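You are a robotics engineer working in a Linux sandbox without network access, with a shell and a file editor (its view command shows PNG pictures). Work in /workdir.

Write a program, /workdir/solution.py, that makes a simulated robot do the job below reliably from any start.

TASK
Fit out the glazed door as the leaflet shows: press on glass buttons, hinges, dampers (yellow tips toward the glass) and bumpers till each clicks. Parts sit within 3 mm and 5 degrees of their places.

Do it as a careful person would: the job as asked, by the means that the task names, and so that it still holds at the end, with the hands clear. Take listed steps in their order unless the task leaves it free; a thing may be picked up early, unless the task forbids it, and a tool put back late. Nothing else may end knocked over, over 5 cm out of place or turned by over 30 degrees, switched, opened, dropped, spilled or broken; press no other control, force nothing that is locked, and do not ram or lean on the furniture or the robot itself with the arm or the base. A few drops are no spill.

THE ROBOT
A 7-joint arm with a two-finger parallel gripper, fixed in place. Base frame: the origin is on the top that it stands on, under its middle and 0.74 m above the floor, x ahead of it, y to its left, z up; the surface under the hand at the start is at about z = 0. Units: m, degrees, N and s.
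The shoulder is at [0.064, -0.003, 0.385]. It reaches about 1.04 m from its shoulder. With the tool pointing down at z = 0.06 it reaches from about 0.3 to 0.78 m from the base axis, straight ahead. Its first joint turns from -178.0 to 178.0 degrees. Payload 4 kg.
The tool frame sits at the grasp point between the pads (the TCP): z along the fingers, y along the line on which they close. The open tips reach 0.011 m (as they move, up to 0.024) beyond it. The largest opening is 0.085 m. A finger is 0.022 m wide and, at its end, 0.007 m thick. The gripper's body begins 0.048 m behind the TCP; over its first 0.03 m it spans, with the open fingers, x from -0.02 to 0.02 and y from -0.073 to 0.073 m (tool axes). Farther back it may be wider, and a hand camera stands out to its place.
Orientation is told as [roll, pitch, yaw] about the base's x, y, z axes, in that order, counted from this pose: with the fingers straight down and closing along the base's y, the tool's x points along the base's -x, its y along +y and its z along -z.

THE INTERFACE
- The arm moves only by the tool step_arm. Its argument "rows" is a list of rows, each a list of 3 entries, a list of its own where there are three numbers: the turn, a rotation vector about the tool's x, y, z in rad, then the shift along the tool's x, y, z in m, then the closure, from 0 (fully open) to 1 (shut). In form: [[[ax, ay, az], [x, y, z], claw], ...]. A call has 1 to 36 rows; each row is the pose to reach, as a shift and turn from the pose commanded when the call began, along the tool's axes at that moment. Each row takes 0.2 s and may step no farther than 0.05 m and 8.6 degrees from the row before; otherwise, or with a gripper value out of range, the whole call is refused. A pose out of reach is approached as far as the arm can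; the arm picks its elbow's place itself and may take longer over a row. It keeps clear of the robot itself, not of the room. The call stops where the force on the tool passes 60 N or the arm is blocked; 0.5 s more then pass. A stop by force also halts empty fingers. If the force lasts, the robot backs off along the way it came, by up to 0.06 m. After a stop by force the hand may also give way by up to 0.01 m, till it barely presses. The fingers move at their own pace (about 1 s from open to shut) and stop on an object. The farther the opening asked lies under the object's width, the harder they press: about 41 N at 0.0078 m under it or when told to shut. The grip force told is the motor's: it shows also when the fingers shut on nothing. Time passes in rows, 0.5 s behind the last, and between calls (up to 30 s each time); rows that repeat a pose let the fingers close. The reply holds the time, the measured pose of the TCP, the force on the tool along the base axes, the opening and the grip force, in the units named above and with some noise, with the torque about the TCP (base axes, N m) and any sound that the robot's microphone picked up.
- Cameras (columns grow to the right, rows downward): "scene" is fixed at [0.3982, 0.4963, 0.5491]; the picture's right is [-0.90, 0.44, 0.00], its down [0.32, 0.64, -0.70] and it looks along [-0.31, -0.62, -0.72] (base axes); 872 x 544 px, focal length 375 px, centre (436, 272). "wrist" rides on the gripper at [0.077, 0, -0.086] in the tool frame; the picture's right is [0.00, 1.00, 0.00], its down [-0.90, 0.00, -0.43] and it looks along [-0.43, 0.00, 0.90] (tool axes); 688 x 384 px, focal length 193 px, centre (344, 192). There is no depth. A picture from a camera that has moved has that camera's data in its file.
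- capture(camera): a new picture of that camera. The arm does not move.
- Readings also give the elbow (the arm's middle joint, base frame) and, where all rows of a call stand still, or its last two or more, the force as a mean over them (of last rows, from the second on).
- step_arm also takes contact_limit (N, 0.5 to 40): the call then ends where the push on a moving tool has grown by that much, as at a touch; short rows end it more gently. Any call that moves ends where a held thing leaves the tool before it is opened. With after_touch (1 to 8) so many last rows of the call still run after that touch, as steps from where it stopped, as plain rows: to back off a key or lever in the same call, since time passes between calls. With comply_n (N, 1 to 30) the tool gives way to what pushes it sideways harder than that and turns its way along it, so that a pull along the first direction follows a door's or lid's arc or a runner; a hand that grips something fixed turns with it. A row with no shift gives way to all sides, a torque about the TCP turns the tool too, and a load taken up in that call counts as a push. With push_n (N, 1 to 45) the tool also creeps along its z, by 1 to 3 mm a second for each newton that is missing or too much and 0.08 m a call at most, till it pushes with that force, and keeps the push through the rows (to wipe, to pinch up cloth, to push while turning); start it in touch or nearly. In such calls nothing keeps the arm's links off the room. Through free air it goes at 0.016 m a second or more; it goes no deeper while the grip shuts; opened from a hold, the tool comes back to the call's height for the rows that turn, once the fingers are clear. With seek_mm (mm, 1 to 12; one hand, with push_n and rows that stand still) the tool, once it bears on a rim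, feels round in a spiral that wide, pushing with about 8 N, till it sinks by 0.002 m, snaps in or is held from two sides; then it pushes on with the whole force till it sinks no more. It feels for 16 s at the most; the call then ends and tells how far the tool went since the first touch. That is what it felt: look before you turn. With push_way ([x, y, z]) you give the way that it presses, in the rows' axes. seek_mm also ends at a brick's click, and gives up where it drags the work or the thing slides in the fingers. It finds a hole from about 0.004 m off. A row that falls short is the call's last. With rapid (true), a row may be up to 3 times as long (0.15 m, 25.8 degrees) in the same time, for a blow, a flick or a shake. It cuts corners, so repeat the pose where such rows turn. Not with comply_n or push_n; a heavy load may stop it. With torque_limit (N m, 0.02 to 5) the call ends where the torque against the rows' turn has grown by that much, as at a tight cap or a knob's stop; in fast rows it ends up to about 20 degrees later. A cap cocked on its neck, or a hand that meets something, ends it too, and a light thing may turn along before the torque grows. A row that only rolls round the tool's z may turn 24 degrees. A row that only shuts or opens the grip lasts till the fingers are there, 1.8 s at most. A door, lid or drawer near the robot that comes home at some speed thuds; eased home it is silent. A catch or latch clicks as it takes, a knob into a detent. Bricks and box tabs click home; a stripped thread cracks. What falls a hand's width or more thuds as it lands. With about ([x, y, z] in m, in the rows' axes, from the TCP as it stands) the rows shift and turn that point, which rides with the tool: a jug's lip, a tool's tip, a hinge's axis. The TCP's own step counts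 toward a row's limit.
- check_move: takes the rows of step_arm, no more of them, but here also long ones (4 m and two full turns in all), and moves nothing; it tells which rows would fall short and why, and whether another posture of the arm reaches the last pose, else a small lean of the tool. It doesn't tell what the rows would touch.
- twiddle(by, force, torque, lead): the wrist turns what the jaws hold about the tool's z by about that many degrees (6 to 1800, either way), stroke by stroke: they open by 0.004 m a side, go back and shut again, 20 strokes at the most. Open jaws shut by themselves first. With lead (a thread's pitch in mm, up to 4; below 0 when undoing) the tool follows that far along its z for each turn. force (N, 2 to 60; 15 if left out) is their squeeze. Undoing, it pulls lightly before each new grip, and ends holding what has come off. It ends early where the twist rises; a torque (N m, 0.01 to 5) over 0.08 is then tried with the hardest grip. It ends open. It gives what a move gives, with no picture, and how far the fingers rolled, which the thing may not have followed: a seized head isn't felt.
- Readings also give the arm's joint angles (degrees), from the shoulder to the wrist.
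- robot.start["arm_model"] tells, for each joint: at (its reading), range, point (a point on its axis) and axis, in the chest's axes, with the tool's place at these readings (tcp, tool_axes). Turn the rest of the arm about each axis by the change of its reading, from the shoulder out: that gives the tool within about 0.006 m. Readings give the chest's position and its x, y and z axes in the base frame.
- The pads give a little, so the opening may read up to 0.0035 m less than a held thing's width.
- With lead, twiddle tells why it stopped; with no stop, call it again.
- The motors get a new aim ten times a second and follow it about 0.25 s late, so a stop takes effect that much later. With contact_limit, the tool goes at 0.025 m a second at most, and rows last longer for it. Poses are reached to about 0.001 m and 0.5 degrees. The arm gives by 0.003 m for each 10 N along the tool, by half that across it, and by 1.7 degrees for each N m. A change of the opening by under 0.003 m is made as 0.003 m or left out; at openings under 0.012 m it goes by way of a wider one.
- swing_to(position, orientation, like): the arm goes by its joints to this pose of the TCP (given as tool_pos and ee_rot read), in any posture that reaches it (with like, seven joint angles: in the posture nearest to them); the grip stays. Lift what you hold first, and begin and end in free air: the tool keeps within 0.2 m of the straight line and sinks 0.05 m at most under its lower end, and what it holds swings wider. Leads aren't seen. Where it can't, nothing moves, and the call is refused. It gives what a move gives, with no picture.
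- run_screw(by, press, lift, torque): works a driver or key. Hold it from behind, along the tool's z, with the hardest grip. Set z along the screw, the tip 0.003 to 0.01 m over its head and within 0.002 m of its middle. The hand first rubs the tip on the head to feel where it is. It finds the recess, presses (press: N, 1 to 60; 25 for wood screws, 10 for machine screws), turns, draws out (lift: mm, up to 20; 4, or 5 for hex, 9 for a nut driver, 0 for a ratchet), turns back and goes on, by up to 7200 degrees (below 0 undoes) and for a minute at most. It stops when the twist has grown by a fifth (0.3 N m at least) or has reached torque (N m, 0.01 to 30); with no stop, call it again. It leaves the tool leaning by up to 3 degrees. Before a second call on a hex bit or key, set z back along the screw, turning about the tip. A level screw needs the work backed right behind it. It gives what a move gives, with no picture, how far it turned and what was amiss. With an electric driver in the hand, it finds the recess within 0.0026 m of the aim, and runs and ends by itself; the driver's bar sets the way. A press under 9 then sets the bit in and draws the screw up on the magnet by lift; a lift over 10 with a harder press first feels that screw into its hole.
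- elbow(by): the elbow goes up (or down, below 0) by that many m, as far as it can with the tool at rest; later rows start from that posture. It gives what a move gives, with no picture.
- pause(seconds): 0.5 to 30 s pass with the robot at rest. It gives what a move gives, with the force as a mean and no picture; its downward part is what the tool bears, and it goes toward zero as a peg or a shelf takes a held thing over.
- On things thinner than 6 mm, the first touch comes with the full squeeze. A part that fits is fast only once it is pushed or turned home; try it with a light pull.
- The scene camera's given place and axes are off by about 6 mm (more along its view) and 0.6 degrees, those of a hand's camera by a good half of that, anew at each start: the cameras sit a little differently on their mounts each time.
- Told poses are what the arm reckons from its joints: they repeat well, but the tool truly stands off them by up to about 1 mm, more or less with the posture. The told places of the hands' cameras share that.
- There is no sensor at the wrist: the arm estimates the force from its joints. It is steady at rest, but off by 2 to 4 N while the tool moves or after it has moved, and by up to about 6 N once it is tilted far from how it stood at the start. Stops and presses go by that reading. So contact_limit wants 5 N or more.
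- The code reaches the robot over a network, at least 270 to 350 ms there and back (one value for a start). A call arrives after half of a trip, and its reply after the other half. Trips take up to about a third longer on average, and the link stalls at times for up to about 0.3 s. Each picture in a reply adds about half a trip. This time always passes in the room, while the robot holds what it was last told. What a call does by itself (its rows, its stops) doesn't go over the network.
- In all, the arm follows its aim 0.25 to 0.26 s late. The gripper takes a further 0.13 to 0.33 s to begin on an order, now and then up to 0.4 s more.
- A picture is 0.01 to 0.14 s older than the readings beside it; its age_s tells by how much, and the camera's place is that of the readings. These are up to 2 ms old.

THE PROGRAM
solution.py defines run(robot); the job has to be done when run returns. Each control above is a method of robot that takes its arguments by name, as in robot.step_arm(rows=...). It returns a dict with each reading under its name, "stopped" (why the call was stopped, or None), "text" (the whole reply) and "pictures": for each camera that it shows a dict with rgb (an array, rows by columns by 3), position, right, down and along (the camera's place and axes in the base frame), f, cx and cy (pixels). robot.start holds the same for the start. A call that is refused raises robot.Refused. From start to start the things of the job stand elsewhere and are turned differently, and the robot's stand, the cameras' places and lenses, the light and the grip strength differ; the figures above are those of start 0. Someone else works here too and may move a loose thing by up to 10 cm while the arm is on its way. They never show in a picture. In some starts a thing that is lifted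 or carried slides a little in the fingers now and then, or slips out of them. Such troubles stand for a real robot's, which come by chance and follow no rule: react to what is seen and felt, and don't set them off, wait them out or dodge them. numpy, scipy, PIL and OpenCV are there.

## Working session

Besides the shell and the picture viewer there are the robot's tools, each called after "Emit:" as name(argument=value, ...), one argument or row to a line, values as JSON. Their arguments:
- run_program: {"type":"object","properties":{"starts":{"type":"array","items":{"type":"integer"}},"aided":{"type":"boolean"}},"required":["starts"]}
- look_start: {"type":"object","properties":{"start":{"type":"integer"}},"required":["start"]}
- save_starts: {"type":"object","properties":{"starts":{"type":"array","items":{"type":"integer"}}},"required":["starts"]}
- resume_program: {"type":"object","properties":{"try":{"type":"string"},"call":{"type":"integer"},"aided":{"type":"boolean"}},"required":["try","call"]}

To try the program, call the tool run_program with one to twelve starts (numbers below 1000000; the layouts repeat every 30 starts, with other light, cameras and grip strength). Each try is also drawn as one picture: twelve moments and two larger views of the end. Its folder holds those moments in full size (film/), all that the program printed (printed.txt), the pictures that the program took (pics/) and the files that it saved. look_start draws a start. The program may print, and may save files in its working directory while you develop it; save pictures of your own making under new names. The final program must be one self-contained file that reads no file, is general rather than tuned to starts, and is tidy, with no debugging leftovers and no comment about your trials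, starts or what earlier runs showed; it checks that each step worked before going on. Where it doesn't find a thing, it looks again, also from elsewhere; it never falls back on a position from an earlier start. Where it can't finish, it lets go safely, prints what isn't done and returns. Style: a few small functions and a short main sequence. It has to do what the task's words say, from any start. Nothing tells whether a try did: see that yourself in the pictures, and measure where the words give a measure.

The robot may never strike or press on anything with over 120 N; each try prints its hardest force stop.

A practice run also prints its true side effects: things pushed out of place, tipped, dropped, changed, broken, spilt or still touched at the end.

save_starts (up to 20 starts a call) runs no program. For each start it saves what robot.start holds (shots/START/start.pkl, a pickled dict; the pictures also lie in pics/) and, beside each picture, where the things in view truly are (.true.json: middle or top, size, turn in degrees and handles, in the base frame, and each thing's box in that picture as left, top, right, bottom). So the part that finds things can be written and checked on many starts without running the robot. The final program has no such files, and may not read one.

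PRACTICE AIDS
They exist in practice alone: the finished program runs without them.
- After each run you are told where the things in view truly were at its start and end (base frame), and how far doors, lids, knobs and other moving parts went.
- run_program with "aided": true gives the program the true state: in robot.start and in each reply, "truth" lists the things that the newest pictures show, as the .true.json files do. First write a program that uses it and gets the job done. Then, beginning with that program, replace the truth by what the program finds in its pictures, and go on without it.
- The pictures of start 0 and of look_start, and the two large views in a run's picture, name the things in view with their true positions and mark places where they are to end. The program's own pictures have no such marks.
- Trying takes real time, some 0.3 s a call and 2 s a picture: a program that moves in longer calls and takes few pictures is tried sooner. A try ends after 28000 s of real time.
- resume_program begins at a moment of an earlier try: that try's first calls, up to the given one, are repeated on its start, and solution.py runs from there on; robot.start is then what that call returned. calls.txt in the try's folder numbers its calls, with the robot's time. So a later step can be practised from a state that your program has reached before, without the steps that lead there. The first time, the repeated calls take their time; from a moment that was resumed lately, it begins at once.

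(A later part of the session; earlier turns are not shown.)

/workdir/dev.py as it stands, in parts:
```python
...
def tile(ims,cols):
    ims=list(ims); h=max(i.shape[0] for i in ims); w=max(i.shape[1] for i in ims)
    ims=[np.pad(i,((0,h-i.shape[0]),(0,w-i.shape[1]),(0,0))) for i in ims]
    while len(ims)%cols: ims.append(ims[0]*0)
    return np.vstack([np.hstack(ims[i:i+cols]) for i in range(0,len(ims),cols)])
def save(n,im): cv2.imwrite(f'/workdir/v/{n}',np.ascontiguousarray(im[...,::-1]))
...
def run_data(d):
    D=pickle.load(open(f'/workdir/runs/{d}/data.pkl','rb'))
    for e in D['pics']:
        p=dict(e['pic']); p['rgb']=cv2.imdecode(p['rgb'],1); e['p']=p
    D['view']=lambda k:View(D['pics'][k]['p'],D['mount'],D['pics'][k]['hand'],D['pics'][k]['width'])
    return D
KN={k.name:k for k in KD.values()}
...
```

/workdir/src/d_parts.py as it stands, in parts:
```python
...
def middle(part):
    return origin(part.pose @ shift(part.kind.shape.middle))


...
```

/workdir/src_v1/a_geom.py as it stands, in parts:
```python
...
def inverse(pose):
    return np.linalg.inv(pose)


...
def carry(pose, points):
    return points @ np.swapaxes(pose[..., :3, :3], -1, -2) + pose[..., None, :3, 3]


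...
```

Emit:
run_program(
  starts=[2,3,4,7,8,9],
  aided=true,
)

```text
start 2: the program ran to its end; ended at 1004 s after 515 calls; force stops 0; side effects: none; picture: runs/033_start2/film.png
truly, at the start (base frame, m): glass button middle [0.64, -0.187, 0.01], turned -148.0 degrees; glass button middle [0.541, -0.278, 0.01], turned 153.0 degrees; glass button middle [0.393, -0.195, 0.01], turned -179.0 degrees; glass button middle [0.67, 0.072, 0.01], turned 32.0 degrees; cup hinge middle [0.045, 0.502, 0.013], turned -18.0 degrees; cup hinge middle [0.036, 0.296, 0.023], turned -46.0 degrees; clip-on damper middle [0.203, 0.442, 0.01], turned 68.0 degrees; clip-on damper middle [-0.011, 0.378, 0.018], turned -36.0 degrees; door bumper middle [0.603, 0.04, 0.007], turned -22.0 degrees; door bumper middle [0.354, -0.277, 0.007], turned 117.0 degrees; glazed door middle [0.361, 0.149, 0.025], turned -45.0 degrees; peg block middle [0.537, -0.134, 0.009], turned -45.0 degrees
truly, at the end (base frame, m): glass button middle [0.292, 0.279, 0.034], turned -25.0 degrees; glass button middle [0.427, 0.018, 0.034], turned 155.0 degrees; glass button middle [0.49, 0.082, 0.034], turned -178.0 degrees; glass button middle [0.229, 0.216, 0.034], turned -147.0 degrees; cup hinge middle [0.173, 0.124, 0.037], turned -45.0 degrees; cup hinge middle [0.336, -0.038, 0.037], turned -45.0 degrees; clip-on damper middle [0.326, -0.048, 0.054], turned -45.0 degrees; clip-on damper middle [0.163, 0.115, 0.054], turned -45.0 degrees; door bumper middle [0.324, 0.354, 0.034], turned 142.0 degrees; door bumper middle [0.565, 0.114, 0.034], turned -76.0 degrees; glazed door middle [0.359, 0.149, 0.025], turned -45.0 degrees; leaflet middle [0.506, 0.401, 0.133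], turned -45.0 degrees; peg block middle [0.537, -0.134, 0.009], turned -45.0 degrees; hinge board middle [0.038, 0.353, 0.012], turned -46.0 degrees
fitted 10 clicks 10 pops 0 real 592

start 3: the program ran to its end; ended at 1257 s after 639 calls; force stops 0; side effects: none; picture: runs/033_start3/film.png
truly, at the start (base frame, m): glass button middle [0.217, -0.678, 0.01], turned -35.0 degrees; glass button middle [0.319, -0.497, 0.01], turned 92.0 degrees; glass button middle [0.448, -0.507, 0.01], turned -25.0 degrees; glass button middle [0.452, -0.567, 0.01], turned -35.0 degrees; cup hinge middle [0.185, 0.234, 0.011], turned -102.0 degrees; cup hinge middle [0.244, 0.046, 0.023], turned -90.0 degrees; clip-on damper middle [0.29, 0.22, 0.01], turned 156.0 degrees; clip-on damper middle [0.559, 0.075, 0.01], turned -82.0 degrees; leaflet middle [0.655, -0.256, 0.133], turned -92.0 degrees; glazed door middle [0.36, -0.25, 0.025], turned -90.0 degrees; hinge board middle [0.285, 0.085, 0.012], turned -90.0 degrees
truly, at the end (base frame, m): glass button middle [0.404, -0.391, 0.034], turned 26.0 degrees; glass button middle [0.315, -0.111, 0.034], turned -177.0 degrees; glass button middle [0.405, -0.111, 0.034], turned -26.0 degrees; glass button middle [0.313, -0.391, 0.034], turned -95.0 degrees; cup hinge middle [0.21, -0.366, 0.037], turned -90.0 degrees; cup hinge middle [0.211, -0.135, 0.037], turned -90.0 degrees; clip-on damper middle [0.197, -0.135, 0.054], turned -90.0 degrees; clip-on damper middle [0.196, -0.366, 0.054], turned -90.0 degrees; door bumper middle [0.48, -0.082, 0.034], turned -85.0 degrees; door bumper middle [0.478, -0.422, 0.034], turned -139.0 degrees; glazed door middle [0.359, -0.251, 0.025], turned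 -90.0 degrees; leaflet middle [0.655, -0.256, 0.133], turned -92.0 degrees; peg block middle [0.285, -0.575, 0.009], turned -90.0 degrees; hinge board middle [0.285, 0.085, 0.012], turned -90.0 degrees
Trying again with a damper: the fingers did not get hold of the damper.
Trying again with a damper: the fingers did not get hold of the damper.
fitted 10 clicks 10 pops 0 real 776

start 4: the program ran to its end; ended at 796 s after 394 calls; force stops 0; side effects: none; picture: runs/033_start4/film.png
truly, at the start (base frame, m): glass button middle [0.198, -0.369, 0.018], turned 168.0 degrees; glass button middle [0.414, -0.377, 0.01], turned 51.0 degrees; glass button middle [0.354, -0.532, 0.01], turned 11.0 degrees; glass button middle [0.391, -0.324, 0.008], turned -114.0 degrees; cup hinge middle [0.223, 0.283, 0.023], turned -91.0 degrees; cup hinge middle [0.221, 0.205, 0.023], turned -91.0 degrees; clip-on damper middle [0.386, 0.228, 0.014], turned -12.0 degrees; clip-on damper middle [0.524, 0.239, 0.01], turned 110.0 degrees; door bumper middle [0.469, -0.524, 0.007], turned 65.0 degrees; door bumper middle [0.071, -0.35, 0.007], turned -52.0 degrees; leaflet middle [0.663, -0.124, 0.133], turned -88.0 degrees; glazed door middle [0.36, -0.1, 0.025], turned -90.0 degrees
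truly, at the end (base frame, m): glass button middle [0.315, 0.041, 0.034], turned -117.0 degrees; glass button middle [0.314, -0.239, 0.034], turned 83.0 degrees; glass button middle [0.404, -0.239, 0.034], turned 55.0 degrees; glass button middle [0.405, 0.041, 0.034], turned -117.0 degrees; cup hinge middle [0.211, -0.214, 0.037], turned -90.0 degrees; cup hinge middle [0.244, 0.126, 0.015], turned 86.0 degrees; clip-on damper middle [0.386, 0.228, 0.014], turned -12.0 degrees; clip-on damper middle [0.524, 0.239, 0.01], turned 110.0 degrees; door bumper middle [0.469, -0.524, 0.007], turned 65.0 degrees; door bumper middle [0.071, -0.35, 0.007], turned -52.0 degrees; hinge board middle [0.263, 0.243, 0.012], turned -91.0 degrees; glazed door middle [0.36, -0.099, 0.025], turned -90.0 degrees
Trying again with a hinge: the part has left the fingers.
Trying again with a hinge: the hinge cannot be gripped where it lies.
Trying again with a hinge: the hinge cannot be gripped where it lies.
Trying again with a hinge: the hinge cannot be gripped where it lies.
Trying again with a hinge: the hinge cannot be gripped where it lies.
Trying again with a hinge: the hinge cannot be gripped where it lies.
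Trying again with a hinge: the hinge cannot be gripped where it lies.
Trying again with a hinge: the hinge cannot be gripped where it lies.
Trying again with a hinge: the hinge cannot be gripped where it lies.
Trying again with a hinge: the hinge cannot be gripped where it lies.
Trying again with a hinge: the hinge cannot be gripped where it lies.
Trying again with a hinge: the hinge cannot be gripped where it lies.
Trying again with a hinge: the hinge cannot be gripped where it lies.
Trying again with a hinge: the hinge cannot be gripped where it lies.
Stopped: a hinge could not be fitted. Not fitted: hinge, damper, damper, bumper, bumper.
fitted 5 clicks 5 pops 0 real 591

start 7: the program ran to its end; ended at 1047 s after 549 calls; force stops 0; side effects: none; picture: runs/033_start7/film.png
truly, at the start (base frame, m): glass button middle [0.132, -0.304, 0.01], turned 162.0 degrees; glass button middle [0.492, -0.279, 0.01], turned 123.0 degrees; glass button middle [0.192, -0.236, 0.01], turned 14.0 degrees; glass button middle [0.413, -0.396, 0.01], turned -117.0 degrees; cup hinge middle [0.249, 0.421, 0.011], turned -78.0 degrees; cup hinge middle [0.189, 0.28, 0.023], turned -82.0 degrees; clip-on damper middle [0.399, 0.408, 0.01], turned 18.0 degrees; clip-on damper middle [0.394, 0.298, 0.01], turned 157.0 degrees; door bumper middle [0.283, -0.463, 0.007], turned 151.0 degrees; door bumper middle [0.07, -0.236, 0.007], turned 106.0 degrees; peg block middle [0.285, -0.325, 0.009], turned -90.0 degrees; leaflet middle [0.658, -0.025, 0.133], turned -89.0 degrees; glazed door middle [0.36, 0.0, 0.025], turned -90.0 degrees
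truly, at the end (base frame, m): glass button middle [0.403, 0.141, 0.034], turned -107.0 degrees; glass button middle [0.406, -0.139, 0.034], turned 152.0 degrees; glass button middle [0.313, 0.14, 0.034], turned 121.0 degrees; glass button middle [0.316, -0.14, 0.034], turned -10.0 degrees; cup hinge middle [0.21, 0.114, 0.037], turned -89.0 degrees; cup hinge middle [0.212, -0.116, 0.037], turned -89.0 degrees; clip-on damper middle [0.196, 0.114, 0.054], turned -90.0 degrees; clip-on damper middle [0.198, -0.116, 0.054], turned -90.0 degrees; door bumper middle [0.481, -0.168, 0.034], turned -111.0 degrees; door bumper middle [0.478, 0.172, 0.034], turned 97.0 degrees; glazed door middle [0.359, 0.001, 0.025], turned -90.0 degrees; leaflet middle [0.658, -0.025, 0.133], turned -89.0 degrees; peg block middle [0.285, -0.325, 0.009], turned -90.0 degrees
fitted 10 clicks 10 pops 0 real 651

start 8: the program ran to its end; ended at 1799 s after 830 calls; force stops 0; side effects: none; picture: runs/033_start8/film.png
truly, at the start (base frame, m): glass button middle [0.645, -0.012, 0.01], turned 13.0 degrees; glass button middle [0.484, -0.252, 0.01], turned -39.0 degrees; glass button middle [0.447, -0.356, 0.01], turned 29.0 degrees; glass button middle [0.55, -0.091, 0.01], turned 141.0 degrees; cup hinge middle [0.264, 0.473, 0.011], turned -135.0 degrees; cup hinge middle [0.021, 0.46, 0.011], turned -121.0 degrees; clip-on damper middle [0.07, 0.304, 0.018], turned 110.0 degrees; clip-on damper middle [0.238, 0.282, 0.01], turned -31.0 degrees; door bumper middle [0.649, -0.229, 0.007], turned 180.0 degrees; door bumper middle [0.419, -0.219, 0.007], turned 30.0 degrees; peg block middle [0.573, -0.17, 0.009], turned -45.0 degrees; glazed door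 middle [0.396, 0.113, 0.025], turned -45.0 degrees; leaflet middle [0.642, 0.295, 0.133], turned -43.0 degrees
truly, at the end (base frame, m): glass button middle [0.527, 0.046, 0.034], turned -1.0 degrees; glass button middle [0.328, 0.243, 0.034], turned 54.0 degrees; glass button middle [0.464, -0.018, 0.034], turned 61.0 degrees; glass button middle [0.265, 0.178, 0.034], turned -112.0 degrees; cup hinge middle [0.21, 0.087, 0.037], turned -45.0 degrees; cup hinge middle [0.374, -0.075, 0.037], turned -44.0 degrees; clip-on damper middle [0.2, 0.077, 0.054], turned -44.0 degrees; clip-on damper middle [0.364, -0.085, 0.054], turned -45.0 degrees; door bumper middle [0.601, 0.078, 0.034], turned -101.0 degrees; door bumper middle [0.582, 0.178, 0.006], turned -16.0 degrees; leaflet middle [0.642, 0.295, 0.133], turned -43.0 degrees; glazed door middle [0.396, 0.112, 0.025], turned -45.0 degrees; peg block middle [0.573, -0.17, 0.009], turned -45.0 degrees
Trying again with a damper: the fingers did not get hold of the damper.
Trying again with a damper: the fingers did not get hold of the damper.
Trying again with a bumper: the part has left the fingers.
Trying again with a bumper: the part has left the fingers.
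Trying again with a bumper: the part has left the fingers.
Trying again with a bumper: the bumper cannot be gripped where it lies.
Trying again with a bumper: the bumper cannot be gripped where it lies.
Trying again with a bumper: the bumper cannot be gripped where it lies.
Trying again with a bumper: the bumper cannot be gripped where it lies.
Trying again with a bumper: the bumper cannot be gripped where it lies.
Trying again with a bumper: the bumper cannot be gripped where it lies.
Trying again with a bumper: the bumper cannot be gripped where it lies.
Trying again with a bumper: the bumper cannot be gripped where it lies.
Trying again with a bumper: the bumper cannot be gripped where it lies.
Stopped: a bumper could not be fitted. Not fitted: bumper.
fitted 9 clicks 9 pops 0 real 1706

start 9: the program ran to its end; ended at 1856 s after 870 calls; force stops 0; side effects: none; picture: runs/033_start9/film.png
truly, at the start (base frame, m): glass button middle [0.421, -0.363, 0.01], turned 74.0 degrees; glass button middle [0.387, -0.575, 0.01], turned 79.0 degrees; glass button middle [0.072, -0.408, 0.01], turned -74.0 degrees; glass button middle [0.476, -0.49, 0.01], turned 14.0 degrees; cup hinge middle [0.148, 0.344, 0.013], turned 64.0 degrees; cup hinge middle [0.34, 0.245, 0.019], turned 86.0 degrees; clip-on damper middle [0.524, 0.2, 0.01], turned -8.0 degrees; clip-on damper middle [0.434, 0.185, 0.01], turned 149.0 degrees; door bumper middle [0.323, -0.354, 0.007], turned -118.0 degrees; door bumper middle [0.164, -0.491, 0.007], turned -174.0 degrees; peg block middle [0.285, -0.425, 0.009], turned -90.0 degrees; glazed door middle [0.36, -0.1, 0.025], turned -90.0 degrees
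truly, at the end (base frame, m): glass button middle [0.404, -0.24, 0.034], turned 88.0 degrees; glass button middle [0.404, 0.04, 0.034], turned 74.0 degrees; glass button middle [0.314, 0.041, 0.034], turned 15.0 degrees; glass button middle [0.314, -0.239, 0.034], turned 76.0 degrees; cup hinge middle [0.21, 0.016, 0.037], turned -90.0 degrees; cup hinge middle [0.21, -0.214, 0.037], turned -91.0 degrees; clip-on damper middle [0.196, -0.214, 0.054], turned -90.0 degrees; clip-on damper middle [0.197, 0.016, 0.054], turned -90.0 degrees; door bumper middle [0.54, -0.164, 0.006], turned -178.0 degrees; door bumper middle [0.479, -0.27, 0.034], turned 55.0 degrees; leaflet middle [0.661, -0.135, 0.133], turned -88.0 degrees; glazed door middle [0.359, -0.099, 0.025], turned -90.0 degrees; peg block middle [0.285, -0.425, 0.009], turned -90.0 degrees
Trying again with a hinge: the part has left the fingers.
Trying again with a damper: the fingers did not get hold of the damper.
Trying again with a bumper: the part has left the fingers.
Trying again with a bumper: the part has left the fingers.
Trying again with a bumper: the part has left the fingers.
Trying again with a bumper: the part has left the fingers.
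Trying again with a bumper: the bumper cannot be gripped where it lies.
Trying again with a bumper: the bumper cannot be gripped where it lies.
Trying again with a bumper: the bumper cannot be gripped where it lies.
Trying again with a bumper: the bumper cannot be gripped where it lies.
Trying again with a bumper: the bumper cannot be gripped where it lies.
Trying again with a bumper: the bumper cannot be gripped where it lies.
Trying again with a bumper: the bumper cannot be gripped where it lies.
Trying again with a bumper: the bumper cannot be gripped where it lies.
Trying again with a bumper: the bumper cannot be gripped where it lies.
Trying again with a bumper: the bumper cannot be gripped where it lies.
Trying again with a bumper: the bumper cannot be gripped where it lies.
Stopped: a bumper could not be fitted. Not fitted: bumper.
fitted 9 clicks 9 pops 0 real 1527
```

```bash
cd /workdir; awk '/DONE hinge/{f=1} f' runs/033_start4/log.txt | cut -c1-150 | head -32; echo; awk '/DONE hinge/{c++} c>=2' runs/033_start8/log.txt | grep -v "plan seat inf" | cut -c1-150 | head -90
```

```text
[602 c310 r401] DONE hinge
[613 c317 r412] seen hinge [0.244 0.127 0.014] tilt 180 score 0.67 err [ 0.4  0.8 -1. ] true tilt 180 yaw 86.0
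[613 c317 r412]   plan seat inf room 0.005
[613 c317 r412]   plan seat inf room 0.0025
[613 c317 r413]   plan seat inf room 0
[613 c317 r415]   ! attempt the hinge cannot be gripped where it lies
[630 c324 r430] seen hinge [0.245 0.127 0.014] tilt 180 score 0.65 err [ 0.6  0.8 -1.1] true tilt 180 yaw 86.0
[630 c324 r430]   plan seat inf room 0.005
[630 c324 r430]   plan seat inf room 0.0025
[630 c324 r432]   plan seat inf room 0
[630 c324 r433]   ! attempt the hinge cannot be gripped where it lies
[647 c331 r445] seen hinge [0.244 0.127 0.014] tilt 180 score 0.67 err [ 0.5  0.8 -1.1] true tilt 180 yaw 86.0
[647 c331 r445]   plan seat inf room 0.005
[647 c331 r445]   plan seat inf room 0.0025
[647 c331 r446]   plan seat inf room 0
[647 c331 r447]   ! attempt the hinge cannot be gripped where it lies
[662 c338 r458] seen hinge [0.244 0.127 0.014] tilt 180 score 0.67 err [ 0.4  0.7 -1. ] true tilt 180 yaw 86.0
[662 c338 r458]   plan seat inf room 0.005
[662 c338 r458]   plan seat inf room 0.0025
[662 c338 r459]   plan seat inf room 0
[662 c338 r460]   ! attempt the hinge cannot be gripped where it lies
[678 c345 r477] seen hinge [0.244 0.127 0.014] tilt 180 score 0.68 err [ 0.5  0.8 -1.1] true tilt 180 yaw 86.0
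[678 c345 r477]   plan seat inf room 0.005
[678 c345 r477]   plan seat inf room 0.0025
[678 c345 r480]   plan seat inf room 0
[678 c345 r481]   ! attempt the hinge cannot be gripped where it lies
[695 c352 r493] seen hinge [0.245 0.127 0.014] tilt 180 score 0.67 err [ 0.7  0.8 -1.1] true tilt 180 yaw 86.0
[695 c352 r493]   plan seat inf room 0.005
[695 c352 r493]   plan seat inf room 0.0025
[695 c352 r495]   plan seat inf room 0
[695 c352 r496]   ! attempt the hinge cannot be gripped where it lies
[712 c359 r512] seen hinge [0.245 0.127 0.014] tilt 180 score 0.62 err [ 0.7  0.7 -1. ] true tilt 180 yaw 86.0

[654 c335 r427] DONE hinge
[665 c342 r436] seen damper [0.239 0.282 0.01 ] tilt 0 score 0.66 err [ 0.5 -0.  -0.1] true tilt 0 yaw -31.0
[665 c342 r443]   plan table tilt 0 w 0.049 1.2 room 0.0025 leans 10 0 grip [-3.8  5.3  2. ]
[690 c353 r454]     step_arm heard None stopped stopped in row 1: the held thing left the tool; the commanded pose is now the measured one w 0.0
[692 c353 r454]   pick failed w 0.0 want 0.049 stopped in row 1: the held thing left the tool; the commande [0.239 0.288 0.018]
[696 c355 r456]   ! pick the fingers did not get hold of the damper
[707 c363 r465] seen damper [0.225 0.271 0.01 ] tilt 0 score 0.73 err [ 0.3  0.6 -0.4] true tilt 0 yaw -45.0
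[707 c363 r479]   plan table tilt 0 w 0.049 1.1 room 0.0025 leans 10 0 grip [0.  5.3 2. ]
[732 c372 r489]     step_arm heard None stopped stopped in row 1: the held thing left the tool; the commanded pose is now the measured one w 0.0099
[734 c372 r489]   pick failed w 0.0099 want 0.049 stopped in row 1: the held thing left the tool; the commande [0.228 0.274 0.018]
[739 c374 r490]   ! pick the fingers did not get hold of the damper
[750 c382 r499] seen damper [0.215 0.259 0.01 ] tilt 0 score 0.72 err [ 0.8 -0.4 -0.2] true tilt 0 yaw -45.0
[750 c382 r517]   plan table tilt 0 w 0.049 1.8 room 0.0025 leans 18 15 grip [1.2 5.3 3.7]
[800 c401 r538]   lowered [ -2.3   1.1   3.   -0.3  -0.4 -30. ] None
[824 c413 r553] seen damper [0.068 0.52  0.01 ] tilt 0 score 0.72 err [ 0.1  0.1 -0.2] true tilt 0 yaw -38.0
[824 c413 r553]   plan seat 1.3 room 0.005 leans 10 10 grip [-0.  -1.8  0.2]
[857 c430 r572]   held w 0.0225 top 0.108 err [ 0.2  0.6 -0.8] true tilt 0 yaw -45.0 my tilt 0
[865 c435 r577]   lowered [-0.6 -0.3  5.3 -0.  -0.1 -0. ] stopped in row 6: the force on
[867 c436 r579]   push 14  F 13.8 w 0.0225   [-0.1 -0.2 -0.1 -0.1 -0.1 -0. ]
[869 c437 r581]   push 22  F 23.4 w 0.0225  snap [-0.3  1.8 -0.9  0.  -0.1  0.1]
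[870 c438 r582]   open 8  F 0.6 w 0.0333   -4.9
[888 c445 r589]   door moved [0.1 0.2 0. ] [([0.7, -0.0], 0.47)]
[888 c445 r589] DONE damper
[899 c452 r598] seen damper [0.07  0.303 0.018] tilt 0 score 0.64 err [ 0.4 -0.8 -0.3] true tilt 0 yaw 110.0
[899 c452 r604]   plan table tilt 0 w 0.022 1.4 room 0.0025 leans 11 5 grip [ 0.   0.6 -0.5]
[939 c470 r624]   lowered [-91.8  72.9   1.3   0.4  -0.3  39.5] None
[957 c482 r635] seen damper [-0.016  0.433  0.01 ] tilt 0 score 0.68 err [ 0.3 -0.9 -0.4] true tilt 0 yaw 122.0
[957 c482 r636]   plan seat 4.0 room 0.005 leans 25 25 grip [ 0.  -3.2 -0.8]
[992 c499 r653]   held w 0.0225 top 0.104 err [ 0.5  1.  -0.3] true tilt 0 yaw -45.0 my tilt 0
[1000 c504 r659]   lowered [-0.4  1.8  0.2 -0.2  0.2  0.1] stopped in row 8: the force on
[1002 c505 r660]   push 22  F 21.6 w 0.0225  snap [-0.8  2.  -1.2 -0.2 -0.   0.1]
[1004 c506 r661]   open 8  F 1.8 w 0.0336   -5.8
[1019 c513 r668]   door moved [-0.1  0.1  0. ] [([0.7, 0.1], 0.5)]
[1019 c513 r668] DONE damper
[1033 c521 r675] seen bumper [ 0.649 -0.229  0.007] tilt 90 score 0.68 err [ 0.3  0.2 -0.1] true tilt 90 yaw 180.0
[1033 c521 r677]   plan seat 6.0 room 0.005 leans 15 75 grip [-0.  -3.   8.4]
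[1071 c539 r699]   held w 0.0132 top 0.08 err [0.2 0.5 2.8] true tilt 1 yaw -101.0 my tilt 0
[1078 c544 r704]   lowered [ 0.4 -0.3 10.3 -0.4  0.2  0.2] stopped in row 5: the force on
[1080 c545 r706]   push 14  F 15.7 w 0.0135  snap [ 0.7 -0.1  2.8 -1.1  0.1  0.4]
[1082 c546 r707]   open 8  F 9.0 w 0.0243   -0.8
[1110 c558 r719]   door moved [ 0.3 -0.4 -0. ] [([0.7, -0.4], 0.46)]
[1110 c558 r719] DONE bumper
[1122 c565 r726] seen bumper [ 0.42  -0.219  0.007] tilt 90 score 0.7 err [ 1.  -0.2 -0. ] true tilt 90 yaw 30.0
[1122 c565 r728]   plan seat 6.7 room 0.005 leans 15 75 grip [-0.  -3.   8.4]
[1157 c583 r746]     swing_to heard None stopped the held thing left the tool; the commanded pose is now the measured one w 0.0
[1159 c583 r746]   ! deliver the part has left the fingers
[1180 c596 r758] seen bumper [0.397 0.248 0.043] tilt 0 score 0.03 
[1189 c602 r762]   scan 2
[1235 c629 r783]   scan 6
[1250 c637 r792] seen bumper [0.558 0.146 0.041] tilt 90 score 0.56 err [ 0.8 -0.6 -0. ] true tilt 90 yaw -32.0
[1250 c637 r794]   plan seat 6.4 room 0.005 leans 15 75 grip [-0.  -2.5  8.5]
[1281 c654 r815]     swing_to heard thud stopped the held thing left the tool; the commanded pose is now the measured one w 0.0
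[1283 c654 r815]   ! deliver the part has left the fingers
[1301 c666 r825] seen bumper [0.401 0.278 0.041] tilt 71 score 0.01 err [-54.3 142.5  -0.4] true tilt 90 yaw -160.0
[1309 c672 r829]   scan 2
[1319 c679 r836] seen bumper [0.455 0.135 0.041] tilt 90 score 0.69 err [ 0.1 -0.2 -0. ] true tilt 90 yaw -160.0
[1319 c679 r838]   plan seat 6.5 room 0.005 leans 15 75 grip [-0.  -2.5  8.5]
[1358 c697 r864]   held w 0.0123 top 0.096 err [-1.1 -0.   0.5] true tilt 2 yaw -13.0 my tilt 0
[1366 c702 r870]   lowered [-0.   0.2  9.6 -0.2  0.2 -0.1] stopped in row 6: the force on
[1368 c703 r872]   push 14  F 13.8 w 0.0132   [ 0.6  0.1  9.5 -1.   0.1 -0.2]
[1373 c704 r877]   ! insert the part has left the fingers
[1395 c717 r889] seen bumper [0.363 0.322 0.041] tilt 71 score 0.07 
[1404 c723 r893]   scan 2
[1447 c748 r909]   scan 7
[1464 c758 r918] seen bumper [0.583 0.177 0.007] tilt 71 score 0.59 err [ 0.5 -0.6  0.6] true tilt 71 yaw -16.0
[1464 c758 r996]   ! attempt the bumper cannot be gripped where it lies
[1505 c767 r1008] seen bumper [0.582 0.177 0.007] tilt 71 score 0.58 err [ 0.4 -0.7  0.6] true tilt 71 yaw -16.0
[1505 c767 r1092]   ! attempt the bumper cannot be gripped where it lies
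[1547 c776 r1109] seen bumper [0.582 0.177 0.007] tilt 71 score 0.59 err [ 0.5 -0.7  0.6] true tilt 71 yaw -16.0
[1547 c776 r1181]   ! attempt the bumper cannot be gripped where it lies
[1588 c785 r1191] seen bumper [0.583 0.177 0.007] tilt 71 score 0.57 err [ 0.7 -0.6  0.6] true tilt 71 yaw -16.0
[1588 c785 r1270]   ! attempt the bumper cannot be gripped where it lies
[1630 c794 r1284] seen bumper [0.583 0.177 0.007] tilt 71 score 0.59 err [ 0.6 -0.7  0.6] true tilt 71 yaw -16.0
[1630 c794 r1366]   ! attempt the bumper cannot be gripped where it lies
[1672 c803 r1380] seen bumper [0.583 0.177 0.007] tilt 71 score 0.59 err [ 0.6 -0.5  0.6] true tilt 71 yaw -16.0
[1672 c803 r1452]   ! attempt the bumper cannot be gripped where it lies
[1715 c812 r1465] seen bumper [0.583 0.177 0.007] tilt 71 score 0.59 err [ 0.6 -0.7  0.7] true tilt 71 yaw -16.0
[1715 c812 r1538]   ! attempt the bumper cannot be gripped where it lies
[1757 c821 r1549] seen bumper [0.583 0.177 0.007] tilt 71 score 0.58 err [ 0.5 -0.6  0.6] true tilt 71 yaw -16.0
[1757 c821 r1621]   ! attempt the bumper cannot be gripped where it lies
[1798 c830 r1633] seen bumper [0.582 0.177 0.007] tilt 71 score 0.58 err [ 0.4 -0.7  0.6] true tilt 71 yaw -16.0
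[1798 c830 r1705]   ! attempt the bumper cannot be gripped where it lies
[1798 c830 r1705]   ! install a bumper could not be fitted
```

```bash
cd /workdir && awk '/DONE glass/{c++} c>=4' runs/033_start9/log.txt | grep -v "plan seat inf\|door moved" | cut -c1-150 | head -100;  awk '/DONE hinge/{c++} c>=2' runs/033_start3/log.txt | grep -v "plan seat inf\|door moved" | cut -c1-150 | head -30
```

```text
[464 c246 r301] DONE glass button
[474 c253 r310] seen hinge [0.337 0.245 0.018] tilt 13 score 0.46 err [-2.6  0.1 -0.7] true tilt 13 yaw 86.0
[474 c253 r310]   plan seat 1.8 room 0.005 leans 2 15 grip [  0.  -37.8   4.2]
[501 c267 r325]   held w 0.0159 top 0.098 err [ 1.8 -0.1  2.6] true tilt 1 yaw -90.0 my tilt 0
[508 c272 r332]   lowered [-0.4  0.3 15.7  0.3  0.   0.1] stopped in row 3: the force on
[510 c273 r333]   push 14  F 13.6 w 0.0159   [-0.4  0.3 15.5  0.  -0.1  0. ]
[517 c274 r340]   push 14 2.5 F 1.5 w 0.0159  it sank and bears again, or  [-1.   0.5  7.7  0.8 -2.  -1.1]
[519 c275 r341]   push 22  F 22.9 w 0.0159   [-1.1  0.6  7.3  0.6 -2.2 -1.1]
[520 c276 r342]   push 32  F 29.9 w 0.0159   [-1.3  1.   6.6  0.8 -2.3 -1.1]
[522 c277 r344]   open 8  F 1.4 w 0.0273   -3.5
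[548 c290 r358]   inspect 0.59 [-0.4  0.7  2.6  1.9 -0.9  0.2] err [-1.2  0.2 -1.9] true tilt 2 yaw -90.0
[558 c294 r361]   lowered  None
[560 c295 r363]   push 22  F 20.3 w 0.0389   -3.7
[562 c296 r365]   push 32  F 31.0 w 0.0351  snap -0.2
[562 c297 r366]     step_arm heard None stopped stopped in row 2: the held thing left the tool; the commanded pose is now the measured one w 0.0381
[566 c298 r367]   press True
[578 c303 r374] DONE hinge
[589 c310 r387] seen hinge [0.147 0.344 0.011] tilt 12 score 0.52 err [-1.5 -0.5 -2.4] true tilt 6 yaw 64.0
[589 c310 r388]   plan seat 2.3 room 0.005 leans 18 30 grip [ -0.  -39.4   6.6]
[620 c324 r400]     step_arm heard None stopped stopped in row 5: the held thing left the tool; the commanded pose is now the measured one w 0.0
[621 c324 r400]   ! pick the part has left the fingers
[642 c337 r414] seen hinge [0.156 0.343 0.012] tilt 7 score 0.53 err [-2.1 -0.7 -0.9] true tilt 6 yaw 86.0
[642 c337 r415]   plan seat 2.7 room 0.005 leans 23 30 grip [ -0.  -39.4   6.6]
[675 c352 r431]   held w 0.0159 top 0.096 err [ 1.1 -0.1 -1.3] true tilt 1 yaw -90.0 my tilt 0
[682 c357 r435]   lowered [-0.2 -0.5 11.8 -0.  -0.3 -0.1] stopped in row 5: the force on
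[684 c358 r437]   push 14  F 12.6 w 0.0159   [-0.  -0.8 11.4 -0.3  0.  -0. ]
[690 c359 r442]   push 14 2.5 F 2.7 w 0.0159  it sank and bears again, or  [ 0.2  1.2 -1.2 -2.4 -0.2  0.3]
[692 c360 r443]   push 22  F 21.2 w 0.0159   [ 0.1  1.3 -1.9 -2.7 -0.1  0.2]
[694 c361 r445]   push 32  F 29.8 w 0.0159   [ 0.1  0.8 -3.1 -3.2 -0.2  0.3]
[695 c362 r446]   open 8  F -0.3 w 0.0273   -8.0
[721 c376 r462]   inspect 0.57 [ 0.7 -0.1  2.3  2.2  0.7 -0. ] err [-1.3  0.9 -1.9] true tilt 2 yaw -90.0
[742 c387 r470]   lowered  None
[745 c388 r471]   push 22  F 23.5 w 0.0351  snap -3.2
[745 c389 r472]     step_arm heard None stopped stopped in row 2: the held thing left the tool; the commanded pose is now the measured one w 0.0392
[747 c390 r472]   press True
[761 c396 r478] DONE hinge
[780 c405 r490] seen damper [0.524 0.2   0.009] tilt 0 score 0.68 err [-0.5  0.2 -1.2] true tilt 0 yaw -8.0
[780 c405 r493]   plan seat 6.9 room 0.005 leans 21 5 grip [-0.  -1.8  3.1]
[803 c417 r502]   pick failed w 0.0251 want 0.022 None [0.523 0.193 0.009]
[806 c419 r503]   ! pick the fingers did not get hold of the damper
[822 c430 r513] seen damper [0.522 0.2   0.009] tilt 0 score 0.69 err [-1.1  0.3 -1.3] true tilt 0 yaw -8.0
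[822 c430 r514]   plan seat 2.3 room 0.0025 leans 35 35 grip [ 0.  -3.7  0.7]
[856 c449 r532]   held w 0.0224 top 0.101 err [-0.1  0.5  1.3] true tilt 1 yaw -90.0 my tilt 0
[864 c454 r537]   lowered [-0.5  1.9  3.4 -0.1 -0.   0. ] stopped in row 7: the force on
[866 c455 r539]   push 22  F 21.7 w 0.0224  snap [-0.8  2.1  1.9 -0.5  0.  -0.1]
[867 c456 r540]   open 8  F 2.5 w 0.0335   -4.7
[882 c463 r547] DONE damper
[892 c470 r555] seen damper [0.432 0.185 0.009] tilt 0 score 0.73 err [-1.6 -0.3 -1.3] true tilt 0 yaw 149.0
[892 c470 r556]   plan seat 3.1 room 0.005 leans 30 30 grip [ 0.  -3.5 -0.1]
[926 c487 r573]   held w 0.0224 top 0.102 err [ 1.9 -0.5 -2.4] true tilt 0 yaw -90.0 my tilt 0
[934 c492 r578]   lowered [-0.2 -0.  -0.4 -0.2  0.2  0. ] None
[935 c493 r580]   push 22  F 19.6 w 0.0224   [-0.2  0.4 -2.1 -0.2  0.2  0.1]
[937 c494 r581]   push 32  F 31.8 w 0.0224   [-0.2  0.3 -2.1 -0.5  0.2  0.1]
[946 c500 r588]   lowered [0.3 3.6 0.4 0.2 0.  0. ] None
[948 c501 r589]   push 22  F 19.9 w 0.0224  snap [ 0.2  3.9 -1.8 -0.3  0.1  0.2]
[949 c502 r590]   open 8  F 1.4 w 0.0335   -5.0
[956 c507 r594] DONE damper
[970 c515 r602] seen bumper [ 0.164 -0.491  0.006] tilt 90 score 0.74 err [-0.5  0.3 -1. ] true tilt 90 yaw -174.0
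[970 c515 r603]   plan seat 5.0 room 0.005 leans 15 75 grip [-0.  -2.9 10. ]
[995 c529 r616]     swing_to heard None stopped the held thing left the tool; the commanded pose is now the measured one w 0.0
[997 c529 r616]   ! deliver the part has left the fingers
[1012 c540 r624] seen bumper [ 0.401 -0.396  0.008] tilt 134 score 0.72 err [-0.7  0.4 -0.5] true tilt 134 yaw -5.0
[1012 c540 r631]   plan table tilt 40 w 0.014 4.2 room 0.0025 leans 34 60 grip [ 0.  -1.9  1. ]
[1060 c562 r656]   lowered [  -0.3    2.     1.2    0.5 -115.7 -137.9] None
[1078 c574 r666] seen bumper [ 0.101 -0.538  0.006] tilt 71 score 0.74 err [-0.  -0.1 -0.3] true tilt 71 yaw -140.0
[1078 c574 r668]   plan seat 3.6 room 0.005 leans 11 60 grip [-0.  -5.9  8.2]
[1107 c589 r683]     swing_to heard None stopped the held thing left the tool; the commanded pose is now the measured one w 0.0
[1109 c589 r683]   ! deliver the part has left the fingers
[1124 c600 r691] seen bumper [ 0.417 -0.377  0.008] tilt 180 score 0.65 err [-0.6 -0.1 -0.9] true tilt 180 yaw -136.0
[1124 c600 r696]   plan table tilt 75 w 0.014 7.6 room 0.0025 leans 55 50 grip [-0.   3.9 -1.6]
[1170 c623 r720]   lowered [ -46.6  -15.6  -29.5   -0.4 -141.4   37.6] None
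[1190 c636 r730] seen bumper [ 0.059 -0.502  0.006] tilt 71 score 0.74 err [-0.4  0.2 -0.4] true tilt 71 yaw -59.0
[1190 c636 r733]   plan seat 3.8 room 0.005 leans 11 60 grip [0.  5.9 8.2]
[1218 c650 r746]     swing_to heard None stopped the held thing left the tool; the commanded pose is now the measured one w 0.0
[1220 c650 r746]   ! deliver the part has left the fingers
[1232 c659 r752] seen bumper [ 0.128 -0.494  0.006] tilt 71 score 0.08 err [ 65.  -61.9  -1.4] true tilt 90 yaw 66.0
[1240 c665 r756]   scan 2
[1252 c672 r762] seen bumper [ 0.063 -0.432  0.006] tilt 90 score 0.75 err [ 0.2  0.3 -1. ] true tilt 90 yaw 66.0
[1252 c672 r764]   plan seat 5.2 room 0.005 leans 15 75 grip [-0.  -2.9 10. ]
[1286 c690 r784]   held w 0.0132 top 0.08 err [0.  1.2 0.6] true tilt 3 yaw 55.0 my tilt 0
[1293 c694 r790]   lowered [-0.8 -0.5  3.5 -0.4  0.1 -0.1] None
[1295 c695 r792]   push 22  F 22.1 w 0.0135  snap [-1.2 -0.6  1.9 -1.5  0.2  0.3]
[1296 c696 r793]   open 8  F 11.9 w 0.0248   -0.4
[1310 c704 r800] DONE bumper
[1321 c711 r807] seen bumper [ 0.323 -0.353  0.006] tilt 90 score 0.72 err [-0.1  0.8 -0.9] true tilt 90 yaw -118.0
[1321 c711 r809]   plan seat 7.3 room 0.005 leans 15 75 grip [-0.  -2.6 10.8]
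[1356 c728 r834]     swing_to heard None stopped the held thing left the tool; the commanded pose is now the measured one w 0.0
[1360 c728 r834]   ! deliver the part has left the fingers
[1377 c740 r844] seen bumper [0.477 0.076 0.041] tilt 71 score 0.05 err [-63.1 239.8  34.6] true tilt 71 yaw -178.0
[1385 c746 r849]   scan 2
[1414 c764 r862]   scan 5
[1435 c775 r875] seen bumper [ 0.539 -0.164  0.006] tilt 73 score 0.52 err [-1.   0.5  0.1] true tilt 71 yaw -178.0
[1435 c775 r922]   ! attempt the bumper cannot be gripped where it lies
[1474 c782 r935] seen bumper [ 0.332 -0.363  0.026] tilt 180 score 0.06 err [-146.5  -93.2   -8. ] true tilt 0 yaw 55.0
[1489 c789 r943] seen bumper [ 0.539 -0.163  0.006] tilt 73 score 0.54 err [-1.   0.6 -0.1] true tilt 71 yaw -178.0
[1489 c789 r991]   ! attempt the bumper cannot be gripped where it lies
[1530 c798 r1002] seen bumper [ 0.539 -0.164  0.006] tilt 73 score 0.55 err [-1.   0.4  0.2] true tilt 71 yaw -178.0
[1530 c798 r1048]   ! attempt the bumper cannot be gripped where it lies
[1570 c807 r1058] seen bumper [ 0.539 -0.163  0.006] tilt 71 score 0.57 err [-1.   0.7 -0.3] true tilt 71 yaw -178.0
[1570 c807 r1110]   ! attempt the bumper cannot be gripped where it lies
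[586 c300 r378] DONE hinge
[603 c310 r391] seen damper [0.559 0.074 0.01 ] tilt 0 score 0.7 err [ 0.2 -0.6 -0.3] true tilt 0 yaw -82.0
[603 c310 r392]   plan seat 3.1 room 0.005 leans 20 20 grip [ 0.   2.4 -0.6]
[640 c330 r411]   held w 0.0225 top 0.105 err [ 0.3  0.6 -0.5] true tilt 0 yaw -90.0 my tilt 0
[646 c334 r415]   lowered [-0.7  0.8  0.6  0.1  0.4  0.1] None
[648 c335 r417]   push 22  F 20.9 w 0.0225  snap [-0.6  1.3 -0.6  0.2  0.1  0.2]
[650 c336 r418]   open 8  F 0.3 w 0.0335   -4.6
[664 c344 r424] DONE damper
[679 c352 r435] seen damper [0.29  0.219 0.01 ] tilt 0 score 0.71 err [-0.4 -0.7 -0.4] true tilt 0 yaw 156.0
[679 c352 r436]   plan seat 5.6 room 0.005 leans 18 15 grip [ 0.  -1.3  1.2]
[699 c363 r443]   pick failed w 0.024 want 0.022 None [0.291 0.226 0.008]
[702 c365 r444]   ! pick the fingers did not get hold of the damper
[717 c375 r454] seen damper [0.289 0.22  0.01 ] tilt 0 score 0.7 err [-0.8 -0.4 -0.4] true tilt 0 yaw 155.0
[717 c375 r458]   plan table tilt 0 w 0.022 1.4 room 0.0025 leans 11 5 grip [ 0.   0.6 -0.5]
[734 c381 r464]   pick failed w 0.024 want 0.022 None [0.29  0.224 0.007]
[737 c383 r466]   ! pick the fingers did not get hold of the damper
[748 c391 r475] seen damper [0.289 0.22  0.009] tilt 0 score 0.71 err [-0.6 -0.4 -0.6] true tilt 0 yaw 155.0
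[748 c391 r480]   plan table tilt 0 w 0.022 1.5 room 0.0025 leans 15 15 grip [ 0.   1.9 -1.2]
[785 c406 r496]   lowered [-123.6  101.4    0.3   -0.3   -0.   103.8] None
[803 c418 r509] seen damper [0.258 0.308 0.01 ] tilt 0 score 0.7 err [-0.6 -0.7 -0.4] true tilt 0 yaw 140.0
[803 c418 r511]   plan seat 4.1 room 0.005 leans 15 15 grip [ 0.  -1.3  1.2]
[838 c435 r529]   held w 0.0225 top 0.108 err [ 1.2 -0.  -1.2] true tilt 0 yaw -90.0 my tilt 0
[843 c437 r532]   lowered [-0.5  0.1  0.6  0.2  0.2  0.2] stopped in row 8: the force on
[845 c438 r534]   push 22  F 23.7 w 0.0225   [-0.2  0.2 -1.   0.2  0.   0.3]
[846 c439 r536]   push 32  F 31.6 w 0.0225   [-0.2  0.2 -1.1  0.2 -0.1  0.3]
[855 c445 r543]   lowered [-0.2  3.1  0.4  0.  -0.2  0.2] stopped in row 8: the force on
[857 c446 r545]   push 22  F 21.1 w 0.0225  snap [-0.3  3.  -0.8  0.2 -0.2  0.2]
[859 c447 r546]   open 8  F 0.9 w 0.0333   -0.9
[888 c459 r557] DONE damper
[899 c466 r564] seen bumper [ 0.095 -0.436  0.007] tilt 90 score 0.72 err [ 0.2 -0.8 -0. ] true tilt 90 yaw -136.0
```

```bash
cd /workdir && export OMP_NUM_THREADS=1 && cat > tight.py <<'E'
from dev import *
ims=[]
for a in sys.argv[1:]:
    d,T=a.split(':'); D=run_data(d); e=min([e for e in D['ev'] if e['what']=='seen'],key=lambda e:abs(e['t']-float(T)))
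    k=KN[e['kind']]; c=carry(e['pose'],k.shape.middle[None])[0]
    print(a,'door frame',(carry(inverse(D['door']),c[None])[0]*1e3).round(1),'axis',inverse(D['door'])[:3,:3]@e['pose'][:3,2],'y',inverse(D['door'])[:3,:3]@e['pose'][:3,1])
    ims+=[D['view'](n).rgb for n in e['pics'][::2]]
save('a.png',tile(ims,2))
E
python tight.py 033_start4:613 033_start8:1464 033_start9:1435
```

```text
033_start4:613 door frame [-225.2 -115.1  -19.3] axis [ 0.004 -0.006 -1.   ] y [ 0.069  0.998 -0.006]
033_start8:1464 door frame [ 86.3 177.3 -27.3] axis [-0.273  0.905  0.325] y [ 0.094 -0.312  0.946]
033_start9:1435 door frame [ 64.4 181.3 -27. ] axis [-0.941  0.168  0.293] y [ 0.282 -0.087  0.955]
```

View /workdir/v/a.png

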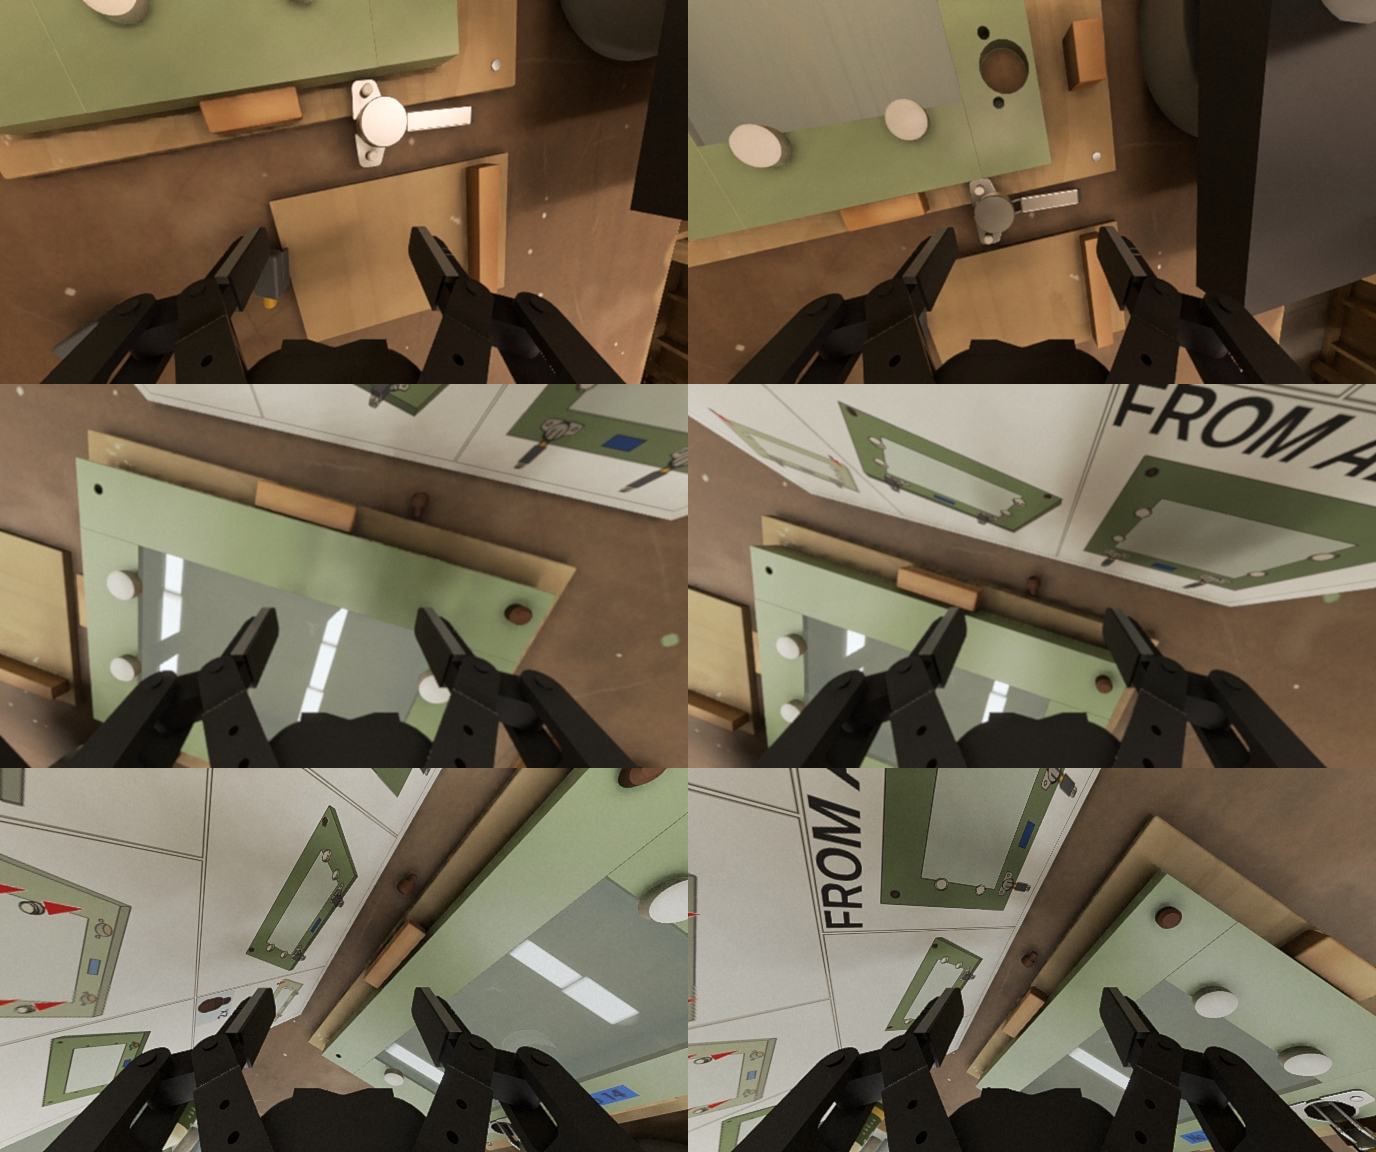

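```bash
cd /workdir && export OMP_NUM_THREADS=1 && python tight.py 033_start8:665 033_start3:679 033_start9:780
```

```text
033_start8:665 door frame [-232.3   10.5  -24.1] axis [-0.002 -0.     1.   ] y [-0.24   0.971 -0.   ]
033_start3:679 door frame [-470.5  -70.3  -24.2] axis [-0.001 -0.002  1.   ] y [ 0.91  -0.414  0.   ]
033_start9:780 door frame [-299.3  165.6  -24.3] axis [-0.002 -0.004  1.   ] y [-0.993  0.122 -0.002]
```

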